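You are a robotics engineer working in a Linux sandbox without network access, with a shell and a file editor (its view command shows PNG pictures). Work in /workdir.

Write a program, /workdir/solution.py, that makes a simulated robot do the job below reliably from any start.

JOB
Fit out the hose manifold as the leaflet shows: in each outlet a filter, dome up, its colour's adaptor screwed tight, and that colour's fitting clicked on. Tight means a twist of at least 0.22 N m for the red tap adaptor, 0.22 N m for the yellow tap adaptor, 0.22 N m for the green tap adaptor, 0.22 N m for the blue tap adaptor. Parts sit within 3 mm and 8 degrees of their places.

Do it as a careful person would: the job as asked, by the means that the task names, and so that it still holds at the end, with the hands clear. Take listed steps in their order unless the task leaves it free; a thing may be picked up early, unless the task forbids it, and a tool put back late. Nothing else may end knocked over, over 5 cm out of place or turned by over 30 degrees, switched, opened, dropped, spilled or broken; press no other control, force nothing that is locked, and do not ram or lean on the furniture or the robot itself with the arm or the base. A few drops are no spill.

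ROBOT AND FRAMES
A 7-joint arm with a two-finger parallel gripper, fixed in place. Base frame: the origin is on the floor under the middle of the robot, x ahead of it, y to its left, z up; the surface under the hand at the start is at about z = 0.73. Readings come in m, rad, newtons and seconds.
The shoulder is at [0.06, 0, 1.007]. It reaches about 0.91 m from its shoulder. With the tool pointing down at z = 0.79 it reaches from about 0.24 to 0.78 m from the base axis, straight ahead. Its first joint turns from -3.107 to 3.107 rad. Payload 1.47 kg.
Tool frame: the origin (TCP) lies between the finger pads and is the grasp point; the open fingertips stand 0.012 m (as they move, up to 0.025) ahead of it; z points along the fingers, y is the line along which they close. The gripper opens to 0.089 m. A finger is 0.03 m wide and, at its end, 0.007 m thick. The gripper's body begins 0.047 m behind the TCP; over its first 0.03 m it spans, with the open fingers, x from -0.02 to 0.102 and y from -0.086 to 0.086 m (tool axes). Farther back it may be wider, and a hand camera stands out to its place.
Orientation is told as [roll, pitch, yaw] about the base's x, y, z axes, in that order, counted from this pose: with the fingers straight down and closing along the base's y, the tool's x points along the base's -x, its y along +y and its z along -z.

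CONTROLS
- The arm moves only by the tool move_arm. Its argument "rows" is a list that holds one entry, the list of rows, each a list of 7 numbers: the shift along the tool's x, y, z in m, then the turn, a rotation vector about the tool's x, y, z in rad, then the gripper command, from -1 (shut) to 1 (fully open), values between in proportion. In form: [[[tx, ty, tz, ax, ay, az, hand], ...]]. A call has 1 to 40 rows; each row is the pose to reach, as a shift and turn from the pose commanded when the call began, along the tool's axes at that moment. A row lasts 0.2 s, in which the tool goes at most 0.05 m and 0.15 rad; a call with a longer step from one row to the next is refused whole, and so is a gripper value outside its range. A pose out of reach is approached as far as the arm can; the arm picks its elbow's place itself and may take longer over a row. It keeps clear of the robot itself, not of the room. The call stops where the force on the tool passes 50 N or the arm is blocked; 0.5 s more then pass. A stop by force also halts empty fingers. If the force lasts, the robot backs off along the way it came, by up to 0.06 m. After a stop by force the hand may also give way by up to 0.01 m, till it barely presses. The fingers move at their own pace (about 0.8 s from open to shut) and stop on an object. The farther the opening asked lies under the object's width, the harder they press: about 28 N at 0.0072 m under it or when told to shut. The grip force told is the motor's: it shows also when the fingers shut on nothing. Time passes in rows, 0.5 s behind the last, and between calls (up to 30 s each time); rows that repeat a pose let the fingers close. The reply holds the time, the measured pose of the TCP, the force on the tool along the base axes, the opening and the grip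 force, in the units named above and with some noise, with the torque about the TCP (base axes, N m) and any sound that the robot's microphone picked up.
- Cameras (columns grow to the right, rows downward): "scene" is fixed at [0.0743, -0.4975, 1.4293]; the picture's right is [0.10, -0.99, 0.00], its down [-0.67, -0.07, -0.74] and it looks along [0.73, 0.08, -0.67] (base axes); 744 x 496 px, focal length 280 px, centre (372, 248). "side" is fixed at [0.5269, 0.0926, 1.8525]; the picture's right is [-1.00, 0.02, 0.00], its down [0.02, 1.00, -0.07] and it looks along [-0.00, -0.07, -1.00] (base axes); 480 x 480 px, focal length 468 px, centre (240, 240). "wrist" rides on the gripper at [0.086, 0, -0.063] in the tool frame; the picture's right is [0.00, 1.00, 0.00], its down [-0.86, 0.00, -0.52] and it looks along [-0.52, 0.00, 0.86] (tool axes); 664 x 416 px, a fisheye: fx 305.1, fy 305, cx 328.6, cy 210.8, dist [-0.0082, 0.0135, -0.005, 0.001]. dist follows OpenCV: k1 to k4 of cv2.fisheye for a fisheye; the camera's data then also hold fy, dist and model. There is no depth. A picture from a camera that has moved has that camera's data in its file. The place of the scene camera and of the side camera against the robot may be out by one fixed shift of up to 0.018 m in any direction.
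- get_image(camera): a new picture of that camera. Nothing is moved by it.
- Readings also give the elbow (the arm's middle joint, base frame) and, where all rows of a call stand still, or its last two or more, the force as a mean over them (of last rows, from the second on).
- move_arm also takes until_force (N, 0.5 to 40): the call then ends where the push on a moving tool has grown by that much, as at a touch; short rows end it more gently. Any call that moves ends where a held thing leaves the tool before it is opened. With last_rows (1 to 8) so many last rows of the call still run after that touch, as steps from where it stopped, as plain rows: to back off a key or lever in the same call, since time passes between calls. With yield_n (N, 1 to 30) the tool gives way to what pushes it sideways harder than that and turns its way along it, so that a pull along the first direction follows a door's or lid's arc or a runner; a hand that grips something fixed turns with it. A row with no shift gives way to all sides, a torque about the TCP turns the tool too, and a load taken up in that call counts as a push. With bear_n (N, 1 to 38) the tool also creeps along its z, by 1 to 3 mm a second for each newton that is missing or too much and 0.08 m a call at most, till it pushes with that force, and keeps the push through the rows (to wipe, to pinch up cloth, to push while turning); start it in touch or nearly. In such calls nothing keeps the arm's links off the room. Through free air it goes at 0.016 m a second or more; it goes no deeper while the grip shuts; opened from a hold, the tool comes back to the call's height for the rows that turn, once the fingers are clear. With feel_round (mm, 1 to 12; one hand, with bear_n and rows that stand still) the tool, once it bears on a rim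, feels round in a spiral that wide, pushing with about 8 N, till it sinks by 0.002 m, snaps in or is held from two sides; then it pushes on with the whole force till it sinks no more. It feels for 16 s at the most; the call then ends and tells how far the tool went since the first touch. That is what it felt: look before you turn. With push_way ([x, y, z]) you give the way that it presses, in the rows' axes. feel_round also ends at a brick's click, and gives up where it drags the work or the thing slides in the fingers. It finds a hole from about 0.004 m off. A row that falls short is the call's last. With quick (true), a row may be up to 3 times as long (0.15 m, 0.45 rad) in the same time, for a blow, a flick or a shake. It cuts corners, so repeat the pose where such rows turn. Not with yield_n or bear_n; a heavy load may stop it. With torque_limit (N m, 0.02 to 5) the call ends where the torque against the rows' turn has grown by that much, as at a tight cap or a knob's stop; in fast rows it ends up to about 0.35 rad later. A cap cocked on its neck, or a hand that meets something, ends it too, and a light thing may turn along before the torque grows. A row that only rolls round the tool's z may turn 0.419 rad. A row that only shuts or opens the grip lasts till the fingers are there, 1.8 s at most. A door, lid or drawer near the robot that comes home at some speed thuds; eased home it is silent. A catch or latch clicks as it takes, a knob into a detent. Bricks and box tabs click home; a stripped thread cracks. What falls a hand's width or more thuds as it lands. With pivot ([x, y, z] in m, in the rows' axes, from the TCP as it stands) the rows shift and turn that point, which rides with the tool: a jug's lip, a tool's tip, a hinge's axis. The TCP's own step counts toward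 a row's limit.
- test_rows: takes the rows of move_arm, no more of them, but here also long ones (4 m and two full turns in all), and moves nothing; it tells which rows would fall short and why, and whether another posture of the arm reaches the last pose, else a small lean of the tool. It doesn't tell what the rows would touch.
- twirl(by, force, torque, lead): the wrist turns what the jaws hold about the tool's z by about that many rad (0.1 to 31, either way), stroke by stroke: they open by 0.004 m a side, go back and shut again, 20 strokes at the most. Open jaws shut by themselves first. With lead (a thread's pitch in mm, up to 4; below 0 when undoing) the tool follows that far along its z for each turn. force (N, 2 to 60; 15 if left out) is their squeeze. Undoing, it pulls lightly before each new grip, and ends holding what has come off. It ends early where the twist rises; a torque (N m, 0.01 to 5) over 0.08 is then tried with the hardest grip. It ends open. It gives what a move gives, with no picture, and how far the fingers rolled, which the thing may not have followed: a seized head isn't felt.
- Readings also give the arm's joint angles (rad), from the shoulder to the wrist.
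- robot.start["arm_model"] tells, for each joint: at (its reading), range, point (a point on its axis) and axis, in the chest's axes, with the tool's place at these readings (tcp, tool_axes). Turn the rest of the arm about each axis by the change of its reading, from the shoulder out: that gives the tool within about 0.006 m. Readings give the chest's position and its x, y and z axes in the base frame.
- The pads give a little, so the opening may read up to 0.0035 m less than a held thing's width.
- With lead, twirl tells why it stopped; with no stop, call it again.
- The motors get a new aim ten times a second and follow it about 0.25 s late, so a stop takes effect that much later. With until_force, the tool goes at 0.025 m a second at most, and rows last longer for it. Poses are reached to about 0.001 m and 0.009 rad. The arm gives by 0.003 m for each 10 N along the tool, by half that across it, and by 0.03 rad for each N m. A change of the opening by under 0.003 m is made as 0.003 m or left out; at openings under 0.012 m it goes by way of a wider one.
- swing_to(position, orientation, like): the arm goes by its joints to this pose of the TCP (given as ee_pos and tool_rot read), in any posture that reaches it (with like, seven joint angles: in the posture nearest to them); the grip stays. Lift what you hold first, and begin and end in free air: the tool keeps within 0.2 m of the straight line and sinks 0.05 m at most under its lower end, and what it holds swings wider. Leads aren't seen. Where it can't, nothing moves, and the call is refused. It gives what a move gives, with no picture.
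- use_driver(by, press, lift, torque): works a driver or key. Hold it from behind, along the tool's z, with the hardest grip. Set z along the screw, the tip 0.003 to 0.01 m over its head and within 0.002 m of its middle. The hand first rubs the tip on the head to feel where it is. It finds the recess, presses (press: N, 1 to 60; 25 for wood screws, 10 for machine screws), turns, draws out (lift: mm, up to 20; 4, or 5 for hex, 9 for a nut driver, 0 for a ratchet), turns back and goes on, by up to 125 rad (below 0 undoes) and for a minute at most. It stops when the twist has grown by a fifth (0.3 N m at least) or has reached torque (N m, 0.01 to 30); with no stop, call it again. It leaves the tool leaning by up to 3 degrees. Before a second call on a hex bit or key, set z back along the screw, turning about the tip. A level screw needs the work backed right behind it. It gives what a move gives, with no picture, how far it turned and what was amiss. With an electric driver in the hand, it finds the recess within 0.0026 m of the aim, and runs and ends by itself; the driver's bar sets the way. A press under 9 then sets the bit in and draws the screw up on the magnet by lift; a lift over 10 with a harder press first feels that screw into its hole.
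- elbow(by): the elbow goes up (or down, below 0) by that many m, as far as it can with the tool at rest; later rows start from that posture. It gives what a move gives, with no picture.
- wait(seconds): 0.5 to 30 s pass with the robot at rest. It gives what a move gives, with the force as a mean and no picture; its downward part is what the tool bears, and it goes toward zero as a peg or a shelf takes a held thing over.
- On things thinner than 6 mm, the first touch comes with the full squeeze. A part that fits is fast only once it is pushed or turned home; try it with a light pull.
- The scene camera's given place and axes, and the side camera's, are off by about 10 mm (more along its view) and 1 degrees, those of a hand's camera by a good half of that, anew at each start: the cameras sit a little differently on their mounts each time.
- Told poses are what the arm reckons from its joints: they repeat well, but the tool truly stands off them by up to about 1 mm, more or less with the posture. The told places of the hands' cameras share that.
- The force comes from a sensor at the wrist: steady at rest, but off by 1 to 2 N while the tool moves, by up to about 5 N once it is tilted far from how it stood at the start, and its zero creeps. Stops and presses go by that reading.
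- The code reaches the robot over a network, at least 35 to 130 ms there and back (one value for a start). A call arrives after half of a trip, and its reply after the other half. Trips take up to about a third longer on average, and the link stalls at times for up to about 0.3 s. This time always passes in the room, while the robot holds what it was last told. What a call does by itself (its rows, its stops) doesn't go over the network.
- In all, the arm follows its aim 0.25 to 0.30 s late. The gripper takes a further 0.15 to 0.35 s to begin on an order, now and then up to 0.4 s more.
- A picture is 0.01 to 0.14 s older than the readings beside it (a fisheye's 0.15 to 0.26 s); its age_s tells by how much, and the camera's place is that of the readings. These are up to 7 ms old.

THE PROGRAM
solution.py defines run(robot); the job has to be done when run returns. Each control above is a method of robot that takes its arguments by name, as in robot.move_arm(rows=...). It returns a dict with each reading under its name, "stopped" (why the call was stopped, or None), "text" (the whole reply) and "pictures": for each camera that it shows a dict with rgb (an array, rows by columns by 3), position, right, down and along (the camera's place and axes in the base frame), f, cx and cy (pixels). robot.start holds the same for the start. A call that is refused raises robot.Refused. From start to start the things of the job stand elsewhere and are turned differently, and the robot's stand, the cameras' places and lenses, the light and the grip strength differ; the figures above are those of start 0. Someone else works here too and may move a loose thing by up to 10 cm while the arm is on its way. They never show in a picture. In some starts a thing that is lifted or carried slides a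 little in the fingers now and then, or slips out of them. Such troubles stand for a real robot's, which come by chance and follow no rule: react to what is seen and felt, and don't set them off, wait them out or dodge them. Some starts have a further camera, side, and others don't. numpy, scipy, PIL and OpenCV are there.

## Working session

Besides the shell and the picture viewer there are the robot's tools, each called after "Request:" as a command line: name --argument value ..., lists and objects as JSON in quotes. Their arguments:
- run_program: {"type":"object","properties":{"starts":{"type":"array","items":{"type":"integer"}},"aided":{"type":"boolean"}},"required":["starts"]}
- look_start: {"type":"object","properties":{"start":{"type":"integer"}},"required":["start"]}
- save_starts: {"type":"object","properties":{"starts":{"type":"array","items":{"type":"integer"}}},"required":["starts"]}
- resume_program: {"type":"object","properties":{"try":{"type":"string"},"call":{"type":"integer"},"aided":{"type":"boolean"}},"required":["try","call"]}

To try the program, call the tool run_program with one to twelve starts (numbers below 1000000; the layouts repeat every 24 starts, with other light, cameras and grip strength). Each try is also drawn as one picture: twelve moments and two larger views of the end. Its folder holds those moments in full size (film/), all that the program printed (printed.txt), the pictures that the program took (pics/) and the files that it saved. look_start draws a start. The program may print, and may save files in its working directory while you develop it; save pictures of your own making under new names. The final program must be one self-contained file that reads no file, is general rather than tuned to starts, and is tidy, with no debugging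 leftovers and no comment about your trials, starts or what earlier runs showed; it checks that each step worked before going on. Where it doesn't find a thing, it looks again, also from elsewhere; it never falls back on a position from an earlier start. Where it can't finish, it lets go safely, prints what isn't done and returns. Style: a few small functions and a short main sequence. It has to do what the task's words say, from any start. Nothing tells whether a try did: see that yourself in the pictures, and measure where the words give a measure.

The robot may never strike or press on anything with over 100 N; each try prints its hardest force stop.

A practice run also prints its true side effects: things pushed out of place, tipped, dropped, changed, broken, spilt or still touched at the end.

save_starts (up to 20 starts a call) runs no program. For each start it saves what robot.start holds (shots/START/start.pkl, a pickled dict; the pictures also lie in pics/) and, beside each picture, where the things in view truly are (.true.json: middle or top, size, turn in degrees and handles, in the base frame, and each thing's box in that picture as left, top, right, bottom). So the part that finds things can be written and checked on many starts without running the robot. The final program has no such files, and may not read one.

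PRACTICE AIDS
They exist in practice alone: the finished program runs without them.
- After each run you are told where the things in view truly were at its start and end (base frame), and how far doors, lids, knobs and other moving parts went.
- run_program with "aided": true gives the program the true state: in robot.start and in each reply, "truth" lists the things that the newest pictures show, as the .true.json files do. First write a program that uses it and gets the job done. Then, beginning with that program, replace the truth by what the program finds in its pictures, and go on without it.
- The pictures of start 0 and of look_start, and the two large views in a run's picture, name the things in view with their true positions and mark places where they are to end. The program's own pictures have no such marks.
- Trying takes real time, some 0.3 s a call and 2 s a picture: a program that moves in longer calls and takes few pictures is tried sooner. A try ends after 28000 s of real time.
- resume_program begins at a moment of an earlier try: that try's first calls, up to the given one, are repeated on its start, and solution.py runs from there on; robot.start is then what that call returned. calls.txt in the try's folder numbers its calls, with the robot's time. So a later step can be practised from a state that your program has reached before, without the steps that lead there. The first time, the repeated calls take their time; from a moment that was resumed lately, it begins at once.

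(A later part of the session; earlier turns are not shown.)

View /workdir/v/side0.png

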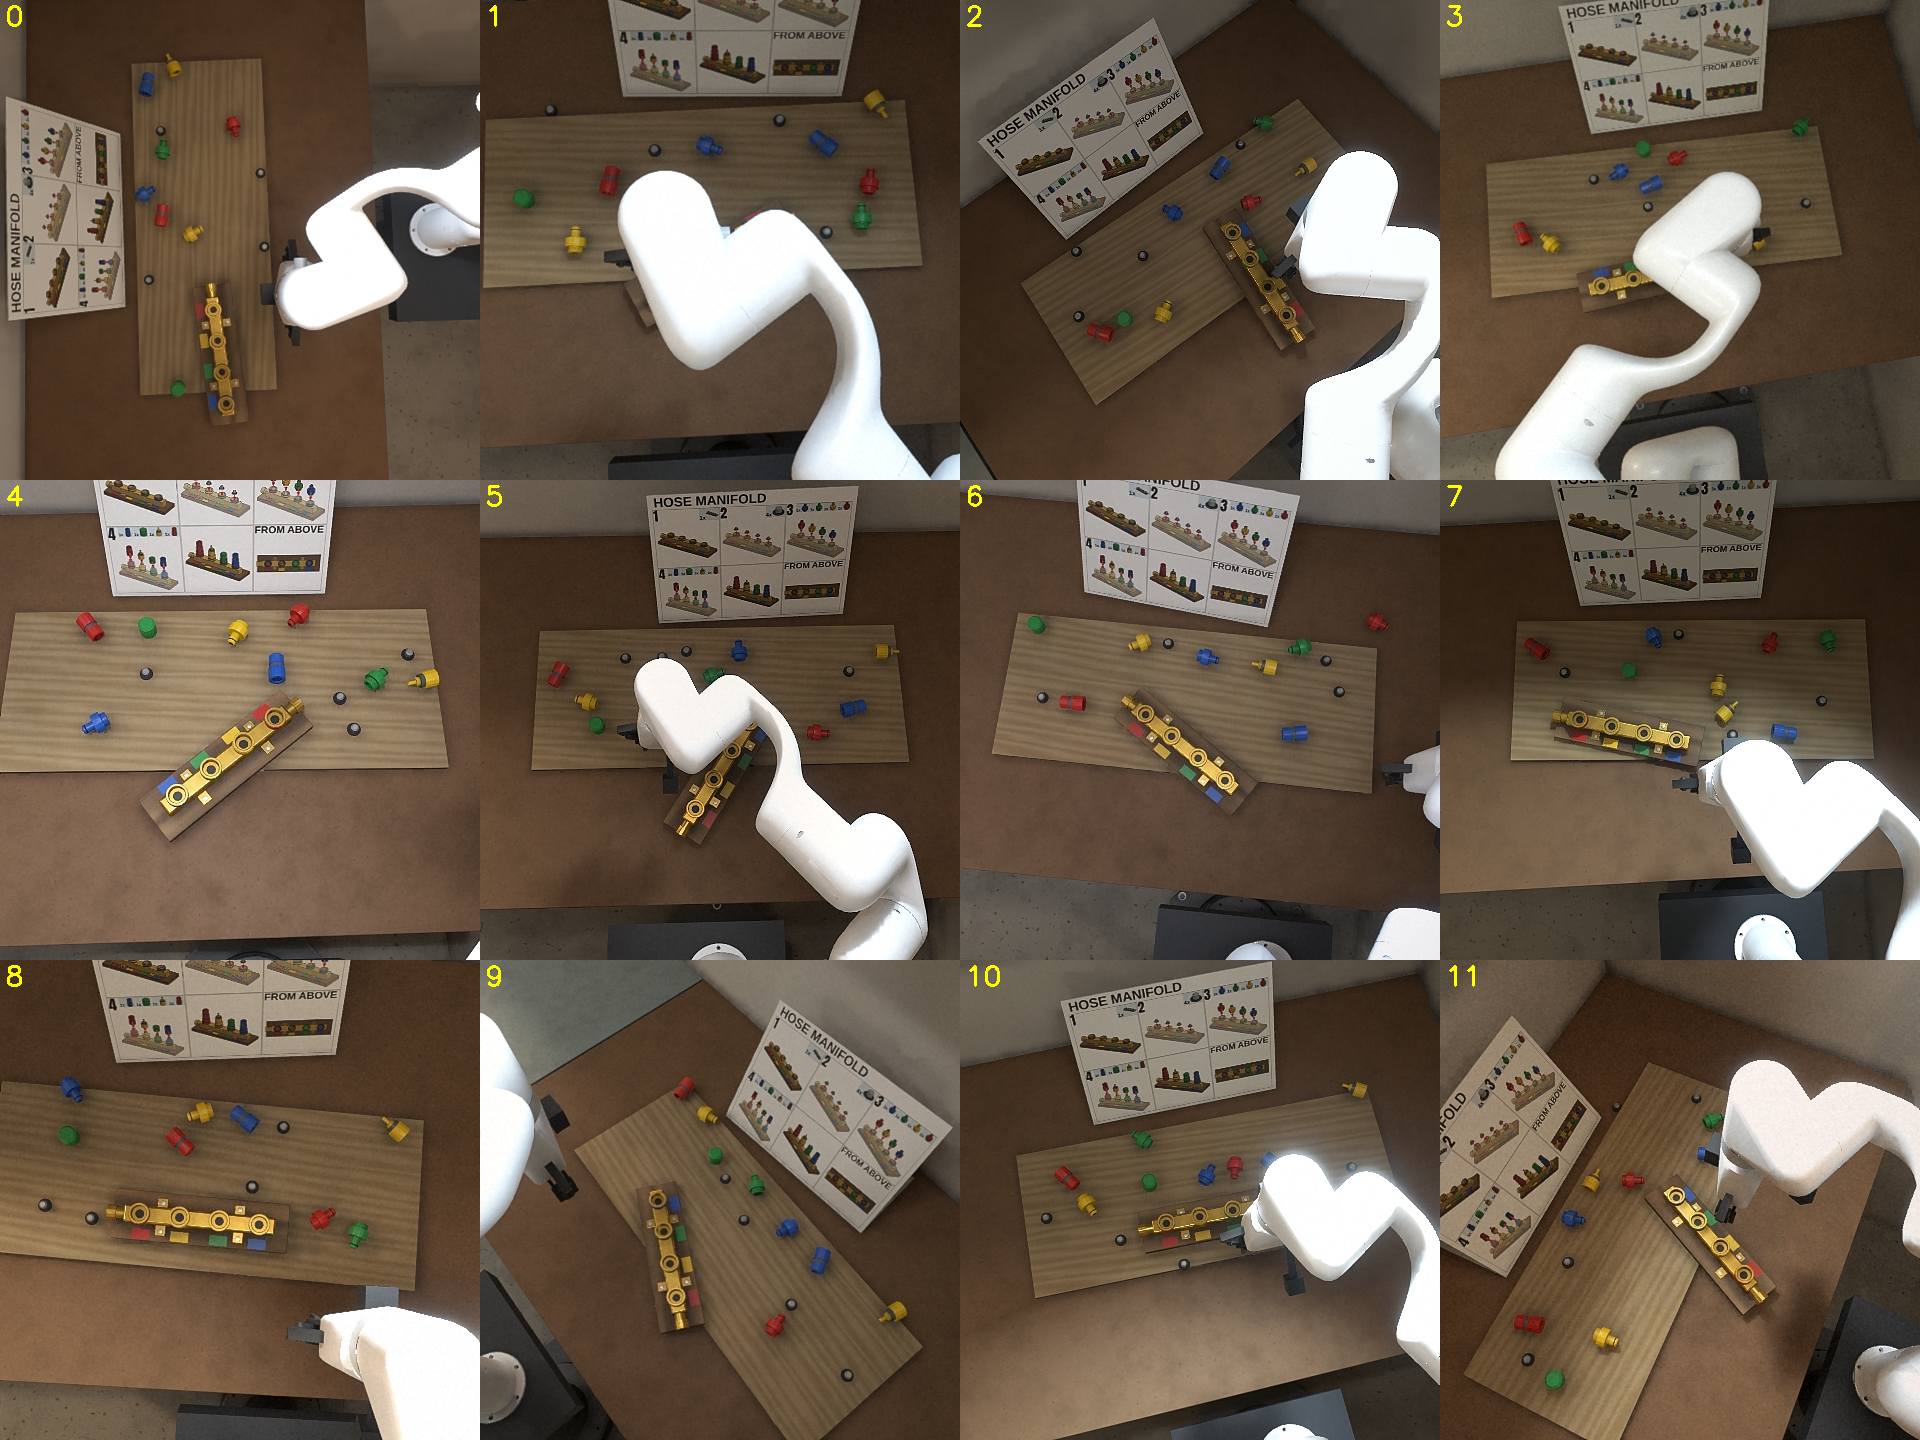

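View /workdir/v/side1.png

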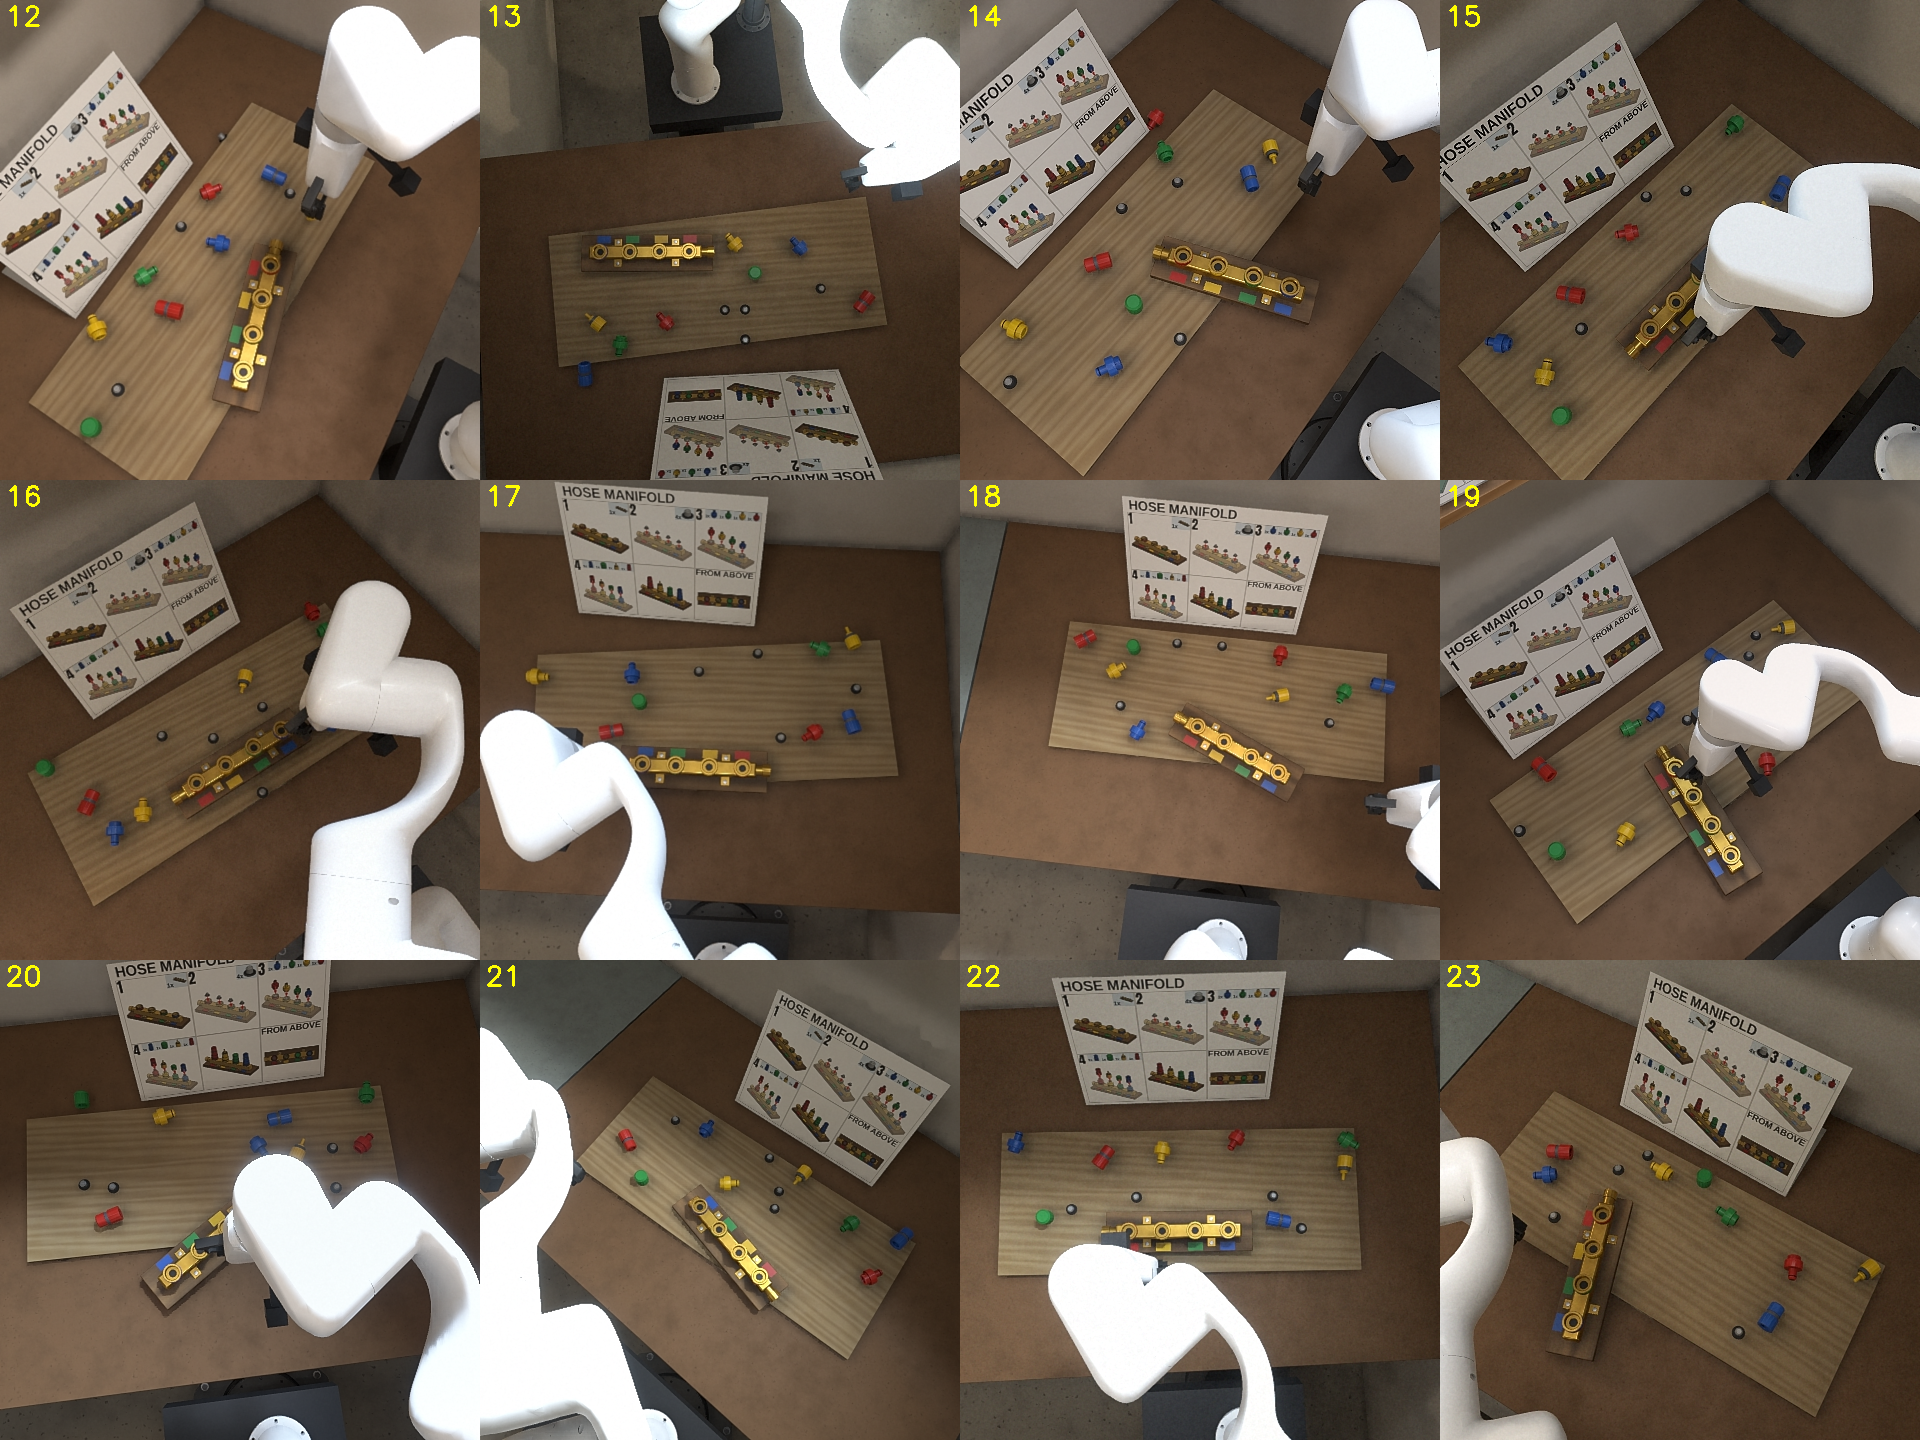

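```bash
cd /workdir; grep "hose manifold \[" v/all.txt | cat -n; echo; grep board v/all.txt | awk '{print $4,$5,$6,$10}' | tr '\n' ';'; echo; python3 - <<'E'
import re,numpy as np
s=None
import collections
rows=collections.defaultdict(list)
for l in open('v/all.txt'):
    if l.startswith('=='): s=int(l.split()[1]); continue
    m=re.match(r'\s+(.*?) \[(.*?)\] \[(.*?)\] (\S+) (\S+)',l)
    n=m[1]; c=eval('['+m[2]+']'); rows[n].append((s,c,float(m[4]),int(m[5])))
for n,r in rows.items():
    c=np.array([x[1] for x in r]); rad=np.hypot(c[:,0]-0.06,c[:,1])
    print(n,len(r),'x',c[:,0].min(),c[:,0].max(),'y',c[:,1].min(),c[:,1].max(),'z',sorted(set(c[:,2].tolist())),'rad',rad.min().round(3),rad.max().round(3),'tilts',collections.Counter(x[3] for x in r))
    print('    off:',[(x[0],x[1]) for x in r if x[1][2]<np.median(c[:,2])-0.003 or np.hypot(x[1][0]-.06,x[1][1])>0.79])
E
```

```text
     1	    hose manifold [0.583, 0.274, 0.771] [0.324, 0.09, 0.058] 96.0 0
     2	    hose manifold [0.503, 0.014, 0.771] [0.324, 0.09, 0.058] 116.0 0
     3	    hose manifold [0.47, 0.038, 0.771] [0.324, 0.09, 0.058] -8.0 0
     4	    hose manifold [0.466, 0.047, 0.771] [0.324, 0.09, 0.058] 94.0 0
     5	    hose manifold [0.486, 0.046, 0.771] [0.324, 0.09, 0.058] 128.0 0
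     6	    hose manifold [0.468, -0.016, 0.77] [0.324, 0.09, 0.058] -33.0 4
     7	    hose manifold [0.482, 0.197, 0.771] [0.324, 0.09, 0.058] -124.0 0
     8	    hose manifold [0.522, 0.262, 0.771] [0.324, 0.09, 0.058] -105.0 0
     9	    hose manifold [0.502, 0.198, 0.771] [0.324, 0.09, 0.058] -92.0 0
    10	    hose manifold [0.477, -0.01, 0.771] [0.324, 0.09, 0.058] 62.0 0
    11	    hose manifold [0.558, 0.032, 0.771] [0.324, 0.09, 0.058] -92.0 0
    12	    hose manifold [0.473, -0.102, 0.771] [0.324, 0.09, 0.058] -26.0 0
    13	    hose manifold [0.503, -0.009, 0.771] [0.324, 0.09, 0.058] 105.0 0
    14	    hose manifold [0.491, -0.162, 0.771] [0.324, 0.09, 0.058] -96.0 0
    15	    hose manifold [0.465, -0.065, 0.771] [0.324, 0.09, 0.058] -159.0 0
    16	    hose manifold [0.556, 0.053, 0.771] [0.324, 0.09, 0.058] -89.0 0
    17	    hose manifold [0.546, 0.037, 0.771] [0.324, 0.09, 0.058] -93.0 0
    18	    hose manifold [0.469, 0.081, 0.771] [0.324, 0.09, 0.058] 90.0 0
    19	    hose manifold [0.498, 0.005, 0.771] [0.324, 0.09, 0.058] -114.0 0
    20	    hose manifold [0.466, 0.094, 0.771] [0.324, 0.09, 0.058] 173.0 0
    21	    hose manifold [0.475, 0.078, 0.771] [0.324, 0.09, 0.058] 124.0 0
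    22	    hose manifold [0.488, 0.131, 0.771] [0.324, 0.09, 0.058] 79.0 0
    23	    hose manifold [0.502, 0.122, 0.771] [0.324, 0.09, 0.058] -92.0 0
    24	    hose manifold [0.479, 0.071, 0.771] [0.324, 0.09, 0.058] -162.0 0

[0.619, -0.034, 0.736] -89.0;[0.638, 0.035, 0.736] -90.0;[0.615, 0.065, 0.736] -94.0;[0.622, 0.001, 0.736] -92.0;[0.638, -0.015, 0.736] -90.0;[0.614, 0.12, 0.736] -93.0;[0.628, 0.028, 0.736] -92.0;[0.631, -0.069, 0.736] -89.0;[0.625, -0.067, 0.736] -91.0;[0.619, -0.019, 0.736] -88.0;[0.626, 0.051, 0.736] -89.0;[0.616, 0.031, 0.736] -93.0;[0.599, 0.048, 0.736] -85.0;[0.612, 0.02, 0.736] -89.0;[0.633, 0.068, 0.736] -91.0;[0.572, 0.118, 0.736] -92.0;[0.622, -0.015, 0.736] -91.0;
blue hose coupler 24 x 0.501 0.76 y -0.371 0.127 z [0.752, 0.758] rad 0.448 0.777 tilts Counter({93: 22, 75: 1, 94: 1})
    off: [(13, [0.76, -0.338, 0.752])]
blue tap adaptor 24 x 0.515 0.752 y -0.131 0.472 z [0.76] rad 0.498 0.809 tilts Counter({90: 24})
    off: [(8, [0.729, 0.446, 0.76]), (22, [0.717, 0.472, 0.76])]
filter washer 96 x 0.464 0.813 y -0.421 0.512 z [0.737, 0.744, 0.749] rad 0.406 0.815 tilts Counter({0: 95, 51: 1})
    off: [(1, [0.813, 0.313, 0.737]), (11, [0.809, -0.319, 0.737]), (12, [0.787, -0.349, 0.744])]
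green end stop 24 x 0.481 0.831 y -0.024 0.548 z [0.746, 0.758] rad 0.517 0.86 tilts Counter({0: 23, 90: 1})
    off: [(6, [0.723, 0.548, 0.758]), (16, [0.777, 0.382, 0.758]), (20, [0.831, 0.34, 0.746])]
green tap adaptor 24 x 0.491 0.767 y -0.371 0.147 z [0.76] rad 0.44 0.789 tilts Counter({90: 24})
    off: []
hose manifold 24 x 0.465 0.583 y -0.162 0.274 z [0.77, 0.771] rad 0.408 0.59 tilts Counter({0: 23, 4: 1})
    off: []
hose manifold board 17 x 0.572 0.638 y -0.069 0.12 z [0.736] rad 0.525 0.579 tilts Counter({0: 17})
    off: []
red hose coupler 24 x 0.533 0.76 y -0.051 0.5 z [0.758] rad 0.552 0.806 tilts Counter({93: 23, 94: 1})
    off: [(7, [0.721, 0.462, 0.758])]
red tap adaptor 24 x 0.465 0.837 y -0.325 0.045 z [0.747, 0.748, 0.76] rad 0.413 0.818 tilts Counter({90: 22, 92: 1, 116: 1})
    off: [(6, [0.808, -0.199, 0.748]), (14, [0.837, -0.256, 0.747])]
yellow drip reducer 24 x 0.498 0.793 y -0.421 0.104 z [0.758] rad 0.477 0.795 tilts Counter({90: 20, 89: 3, 91: 1})
    off: [(10, [0.778, -0.342, 0.758])]
yellow tap adaptor 24 x 0.489 0.763 y -0.008 0.445 z [0.76] rad 0.432 0.748 tilts Counter({90: 23, 89: 1})
    off: []
```

```bash
cd /workdir; cat > base.py <<'E'
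import numpy as np, cv2, pickle, json
from scipy.spatial.transform import Rotation as Rot
np.set_printoptions(precision=4, suppress=True, linewidth=160)
DOWN = np.diag([-1.0, 1.0, -1.0])
UP = np.array([0,0,1.0])
def unit(v):
    v=np.asarray(v,float); return v/np.linalg.norm(v)
def rot(v): return Rot.from_rotvec(v).as_matrix()
def rotvec(R): return Rot.from_matrix(R).as_rotvec()
def frame(z, xhint):
    z=unit(z); y=unit(np.cross(z,xhint)); return np.column_stack([np.cross(y,z),y,z])
def rpy(R): return Rot.from_matrix(R@DOWN.T).as_euler('xyz').tolist()
CAM_P=np.array([0.086,0,-0.063]); CAM_A=unit([-0.5185,0,0.8552])
class Arm:
    def __init__(s, robot):
        s.r=robot; s.last=robot.start; s.hand=1.0; s.n=0
    def note(s, rep):
        if 'ee_pos' in rep: s.last=rep
        return rep
    @property
    def p(s): return np.array(s.last['ee_pos'])
    @property
    def R(s): return Rot.from_euler('xyz', s.last['tool_rot']).as_matrix()@DOWN
    @property
    def q(s): return np.array(s.last['joint angles'])
    def rows(s,p,R,hand,step=0.03,turn=0.12,hold=1):
        d=s.R.T@(np.asarray(p)-s.p); a=rotvec(s.R.T@R)
        n=int(max(1,np.ceil(np.linalg.norm(d)/step),np.ceil(np.linalg.norm(a)/turn)))
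        return [[*(d*min(1,k/n)),*(a*min(1,k/n)),hand] for k in range(1,n+1+hold)]
    def move(s,p,R=None,hand=None,step=0.03,turn=0.12,hold=1,**kw):
        if hand is not None: s.hand=hand
        R=s.R if R is None else R
        for _ in range(6):
            rows=s.rows(p,R,s.hand,step,turn,hold)
            rep=s.note(s.r.move_arm(rows=[[[float(x) for x in r] for r in rows[:40]]],**kw))
            if len(rows)<=40 or rep['stopped']: break
        return rep
    def swing(s,p,R,like=None):
        kw={} if like is None else dict(like=[float(x) for x in like])
        return s.note(s.r.swing_to(position=[float(x) for x in p],orientation=rpy(R),**kw))
    def grip(s,w,n=3):
        s.hand=float(np.clip(w/0.089*2-1,-1,1))
        return s.note(s.r.move_arm(rows=[[[0,0,0,0,0,0,s.hand]]*n]))
    def look(s,cam='wrist',tag=None):
        rep=s.note(s.r.get_image(camera=cam))
        pic=rep['pictures'][cam]
        if tag is not None:
            pickle.dump(dict(pic=pic,rep={k:v for k,v in rep.items() if k!='pictures'},last={k:v for k,v in s.last.items() if k!='pictures'}),open(f'{tag}.pkl','wb'))
        return pic
    def aim(s,target,dist,along,xhint):
        """pose so that wrist cam looks along `along` at target from dist"""
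        A=frame(along,xhint); C=frame(CAM_A,[1,0,0]); R=A@C.T
        return np.asarray(target)-unit(along)*dist-R@CAM_P, R
E
cat > exp1.py <<'E'
def run(robot):
    a=Arm(robot)
    print(robot.start.keys())
    T={}
    for t in robot.start['truth']: print(t)
    rep=a.move(a.p+[0,0,0.01]); print(rep.keys(), rep['text'], list(rep['pictures']))
    rep=robot.get_image(camera='wrist'); print(rep.keys(), rep['text'])
    print(robot.test_rows(rows=[[[-0.5,0,0,0,0,0,1]]]))
    # leaflet
    p,R=a.aim([0.93,0.02,0.87],0.30,[1,0,-0.45],[0,0,-1]); print(p); print(a.swing(p,R)['text']); robot.wait(seconds=0.5); a.look(tag='leaf')
    for nm,c in [('red',[0.536,-0.259,0.76]),('filt',[0.475,-0.149,0.749]),('yel',[0.639,-0.008,0.76])]:
        p=np.array(c)+[0.0,0,0.055]
        print(a.swing(p+[0,0,0.08],DOWN)['text']); a.move(p,DOWN,hold=3); a.look(tag=nm)
        a.move(p+[0,0,0.1],DOWN)
    print(a.swing([0.583,0.24,0.93],DOWN)['text']); a.move([0.583,0.24,0.835],DOWN,hold=3); a.look(tag='man')
    a.move([0.583,0.24,0.93],DOWN)
    for w in (0.04,0.0):
        print(a.grip(w)['text']); robot.wait(seconds=0.5); a.look(tag=f'w{w}')
E
cat base.py exp1.py > solution.py
```

```text
(no output)
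```

Request:
run_program --starts '[0]' --aided true

```text
start 0: the program ran to its end; ended at 34 s after 28 calls; force stops 0; side effects: none; picture: runs/003_start0/film.png
truly, at the start (base frame, m): hose manifold middle [0.583, 0.274, 0.771], turned 96.0 degrees; filter washer middle [0.748, 0.1, 0.749], turned 78.0 degrees; filter washer middle [0.714, -0.26, 0.749], turned 167.0 degrees; filter washer middle [0.472, 0.029, 0.749], turned -48.0 degrees; filter washer middle [0.475, -0.149, 0.749], turned -144.0 degrees; red tap adaptor middle [0.536, -0.259, 0.76], turned -165.0 degrees; red hose coupler middle [0.713, -0.051, 0.758], turned -164.0 degrees; yellow tap adaptor middle [0.639, -0.008, 0.76], turned 117.0 degrees; yellow drip reducer middle [0.683, -0.421, 0.758], turned -157.0 degrees; green tap adaptor middle [0.707, -0.211, 0.76], turned 174.0 degrees; green end stop middle [0.682, 0.351, 0.758], turned 119.0 degrees; blue tap adaptor middle [0.748, -0.106, 0.76], turned 119.0 degrees; blue hose coupler middle [0.743, -0.371, 0.758], turned -144.0 degrees; hose manifold board middle [0.619, -0.034, 0.736], turned -89.0 degrees
truly, at the end (base frame, m): hose manifold middle [0.583, 0.274, 0.771], turned 96.0 degrees; filter washer middle [0.748, 0.1, 0.749], turned 78.0 degrees; filter washer middle [0.714, -0.26, 0.749], turned 167.0 degrees; filter washer middle [0.472, 0.029, 0.749], turned -48.0 degrees; filter washer middle [0.475, -0.149, 0.749], turned -144.0 degrees; red tap adaptor middle [0.536, -0.259, 0.76], turned -165.0 degrees; red hose coupler middle [0.713, -0.051, 0.758], turned -164.0 degrees; yellow tap adaptor middle [0.639, -0.008, 0.76], turned 117.0 degrees; yellow drip reducer middle [0.683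, -0.421, 0.758], turned -157.0 degrees; green tap adaptor middle [0.707, -0.211, 0.76], turned 174.0 degrees; green end stop middle [0.682, 0.351, 0.758], turned 119.0 degrees; blue tap adaptor middle [0.748, -0.106, 0.76], turned 119.0 degrees; blue hose coupler middle [0.743, -0.371, 0.758], turned -144.0 degrees; hose manifold board middle [0.619, -0.034, 0.736], turned -89.0 degrees; hose manifold leaflet middle [0.907, -0.046, 0.863], turned -89.0 degrees
.0001, 0.0], [0.0001, 1.0, 0.0], [0.0, 0.0, 1.0]]
t: 7.7
ee_pos: [0.5354, -0.2591, 0.895]
tool_rot: [-0.002, -0.005, 0.0]
ft_force: [0.0, -0.1, 0.0]
wrist_torque: [0.02, 0.01, 0.01]
gripper_width: 0.0889
finger_force: 0.1
joint angles: [-1.564, 1.333, 1.733, 1.765, -1.307, 1.676, -2.908]
elbow: [0.1141, -0.2819, 1.0839]
chest position: [-0.0002, 0.0001, 1.0069]
chest axes: [[1.0, -0.0002, 0.0], [0.0002, 1.0, 0.0], [0.0, 0.0, 1.0]]
t: 12.8
ee_pos: [0.4749, -0.1489, 0.884]
tool_rot: [0.0, 0.002, 0.0]
ft_force: [0.2, -0.2, 0.0]
wrist_torque: [0.04, 0.02, 0.01]
gripper_width: 0.0889
finger_force: 0.0
joint angles: [-1.682, 1.393, 1.826, 2.162, -1.279, 1.679, -2.623]
elbow: [0.079, -0.2901, 1.072]
chest position: [-0.0001, 0.0001, 1.0069]
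chest axes: [[1.0, 0.0, 0.0], [0.0, 1.0, 0.0], [0.0, 0.0, 1.0]]
t: 18.1
ee_pos: [0.6396, -0.0076, 0.8954]
tool_rot: [-0.002, 0.005, -0.004]
ft_force: [-0.1, -0.2, -0.2]
wrist_torque: [0.02, -0.01, -0.01]
gripper_width: 0.0889
finger_force: 0.0
joint angles: [-0.962, 1.211, 1.59, 1.585, -1.21, 1.588, -2.508]
elbow: [0.2599, -0.194, 1.1112]
chest position: [-0.0001, 0.0001, 1.0069]
chest axes: [[1.0, 0.0001, 0.0], [-0.0001, 1.0, 0.0], [0.0, 0.0, 1.0]]
t: 23.8
ee_pos: [0.583, 0.2405, 0.9302]
tool_rot: [-0.002, 0.0, -0.002]
ft_force: [0.1, 0.2, -0.2]
wrist_torque: [-0.01, 0.0, 0.0]
gripper_width: 0.0889
finger_force: 0.0
joint angles: [-0.284, 0.552, 0.904, 1.627, -0.463, 1.192, -2.416]
elbow: [0.245, -0.011, 1.2401]
chest position: [-0.0001, 0.0001, 1.0069]
chest axes: [[1.0, 0.0001, 0.0], [-0.0001, 1.0, 0.0], [0.0, 0.0, 1.0]]
t: 29.6
ee_pos: [0.5833, 0.2397, 0.9303]
tool_rot: [0.007, 0.0, 0.007]
ft_force: [0.2, 0.0, 0.0]
mean force: [0.28, 0.04, 0.0]
wrist_torque: [0.0, 0.03, 0.01]
gripper_width: 0.0395
finger_force: 0.1
joint angles: [-0.288, 0.546, 0.901, 1.632, -0.449, 1.183, -2.435]
elbow: [0.244, -0.0121, 1.24]
joints allow a turn about the tool's z of: [5.76, -0.873]
chest position: [-0.0001, 0.0001, 1.0069]
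chest axes: [[1.0, 0.0, 0.0], [0.0, 1.0, 0.0], [0.0, 0.0, 1.0]]
t: 32.8
ee_pos: [0.5833, 0.2397, 0.9303]
tool_rot: [0.007, 0.0, 0.007]
ft_force: [0.2, 0.0, 0.1]
mean force: [0.28, 0.03, 0.01]
wrist_torque: [0.01, 0.03, 0.01]
gripper_width: 0.0
finger_force: 22.7
joint angles: [-0.288, 0.546, 0.901, 1.632, -0.449, 1.183, -2.435]
elbow: [0.244, -0.0121, 1.24]
joints allow a turn about the tool's z of: [5.76, -0.873]
chest position: [-0.0001, 0.0001, 1.0069]
chest axes: [[1.0, 0.0, 0.0], [0.0, 1.0, 0.0], [0.0, 0.0, 1.0]]
```

```bash
cd /workdir; ls runs/003_start0 runs/003_start0/pics; head -c 3500 runs/003_start0/printed.txt | grep -v "^{'name'" | cut -c1-600; cat runs/003_start0/calls.txt | cut -c1-150 | head -12
```

```text
runs/003_start0:
calls.txt
film
film.png
filt.pkl
leaf.pkl
man.pkl
pics
printed.txt
red.pkl
solution.py
w0.0.pkl
w0.04.pkl
yel.pkl

runs/003_start0/pics:
000_scene.json
000_scene.png
000_side.json
000_side.png
000_wrist.json
000_wrist.png
002_wrist.json
002_wrist.png
007_wrist.json
007_wrist.png
010_wrist.json
010_wrist.png
015_wrist.json
015_wrist.png
020_wrist.json
020_wrist.png
025_wrist.json
025_wrist.png
030_wrist.json
030_wrist.png
034_wrist.json
034_wrist.png
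dict_keys(['stopped', 'text', 't', 'ee_pos', 'tool_rot', 'ft_force', 'wrist_torque', 'gripper_width', 'finger_force', 'joint angles', 'elbow', 'chest position', 'chest axes', 'truth', 'pictures', 'arm_model'])
dict_keys(['stopped', 'text', 't', 'ee_pos', 'tool_rot', 'ft_force', 'wrist_torque', 'gripper_width', 'finger_force', 'joint angles', 'elbow', "joints allow a turn about the tool's z of", 'chest position', 'chest axes', 'truth', 'pictures']) t: 1.0
ee_pos: [0.4461, 0.1236, 1.0388]
tool_rot: [0.002, -0.002, 0.0]
ft_force: [0.1, -0.2, 0.0]
wrist_torque: [0.03, 0.02, -0.01]
gripper_width: 0.0889
finger_force: 0.1
joint angles: [1.243, -0.379, -0.794, 2.087, -0.274, 1.333, -2.59]
elbow: [0.0721, -0.0821, 1.2931]
joints allow a turn about the tool's z of: [5.934, -1.222]
chest position: [-0.0001, 0.0001, 1.0069]
chest axes: [[1.0, 0.0, 0.0], [0.0, 1.0, 0.0], [0.0, 0.0, 1.0]] []
dict_keys(['stopped', 'text', 'taken', 'truth', 'pictures']) taken
{'stopped': None, 'text': 'would fall short: row 1 (row 1: the arm is stretched; short by 0.235 m and 0.0 rad; no clear posture reaches the last pose from here)', 'would fall short': 'row 1 (row 1: the arm is stretched; short by 0.235 m and 0.0 rad; no clear posture reaches the last pose from here)', 'truth': [{'name': 'hose manifold', 'centre': [0.583, 0.274, 0.771], 'size': [0.324, 0.09, 0.058], 'yaw': 96.0, 'tilt': 0, 'foot_top_z': [0.742, 0.8]}, {'name': 'filter was
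1 1.0 s move_arm
2 1.2 s get_image
3 1.3 s test_rows
4 4.2 s swing_to
5 5.4 s wait
6 5.5 s get_image
7 7.7 s swing_to
8 9.5 s move_arm
9 9.6 s get_image
10 11.3 s move_arm
11 12.8 s swing_to
12 14.7 s move_arm
```

```bash
cd /workdir; python3 -c "
import cv2,numpy as np
d='runs/003_start0/pics/'
L=lambda n:cv2.imread(d+n+'_wrist.png')
def up(im,k=1.5): return cv2.resize(np.clip(im*1.5,0,255).astype('uint8'),None,fx=k,fy=k,interpolation=cv2.INTER_CUBIC)
cv2.imwrite('v/a.png',up(L('007'),2.4))
cv2.imwrite('v/b.png',np.vstack([np.hstack([up(L('010'),1.4),up(L('015'),1.4)]),np.hstack([up(L('020'),1.4),up(L('025'),1.4)])]))
"
```

```text
(no output)
```

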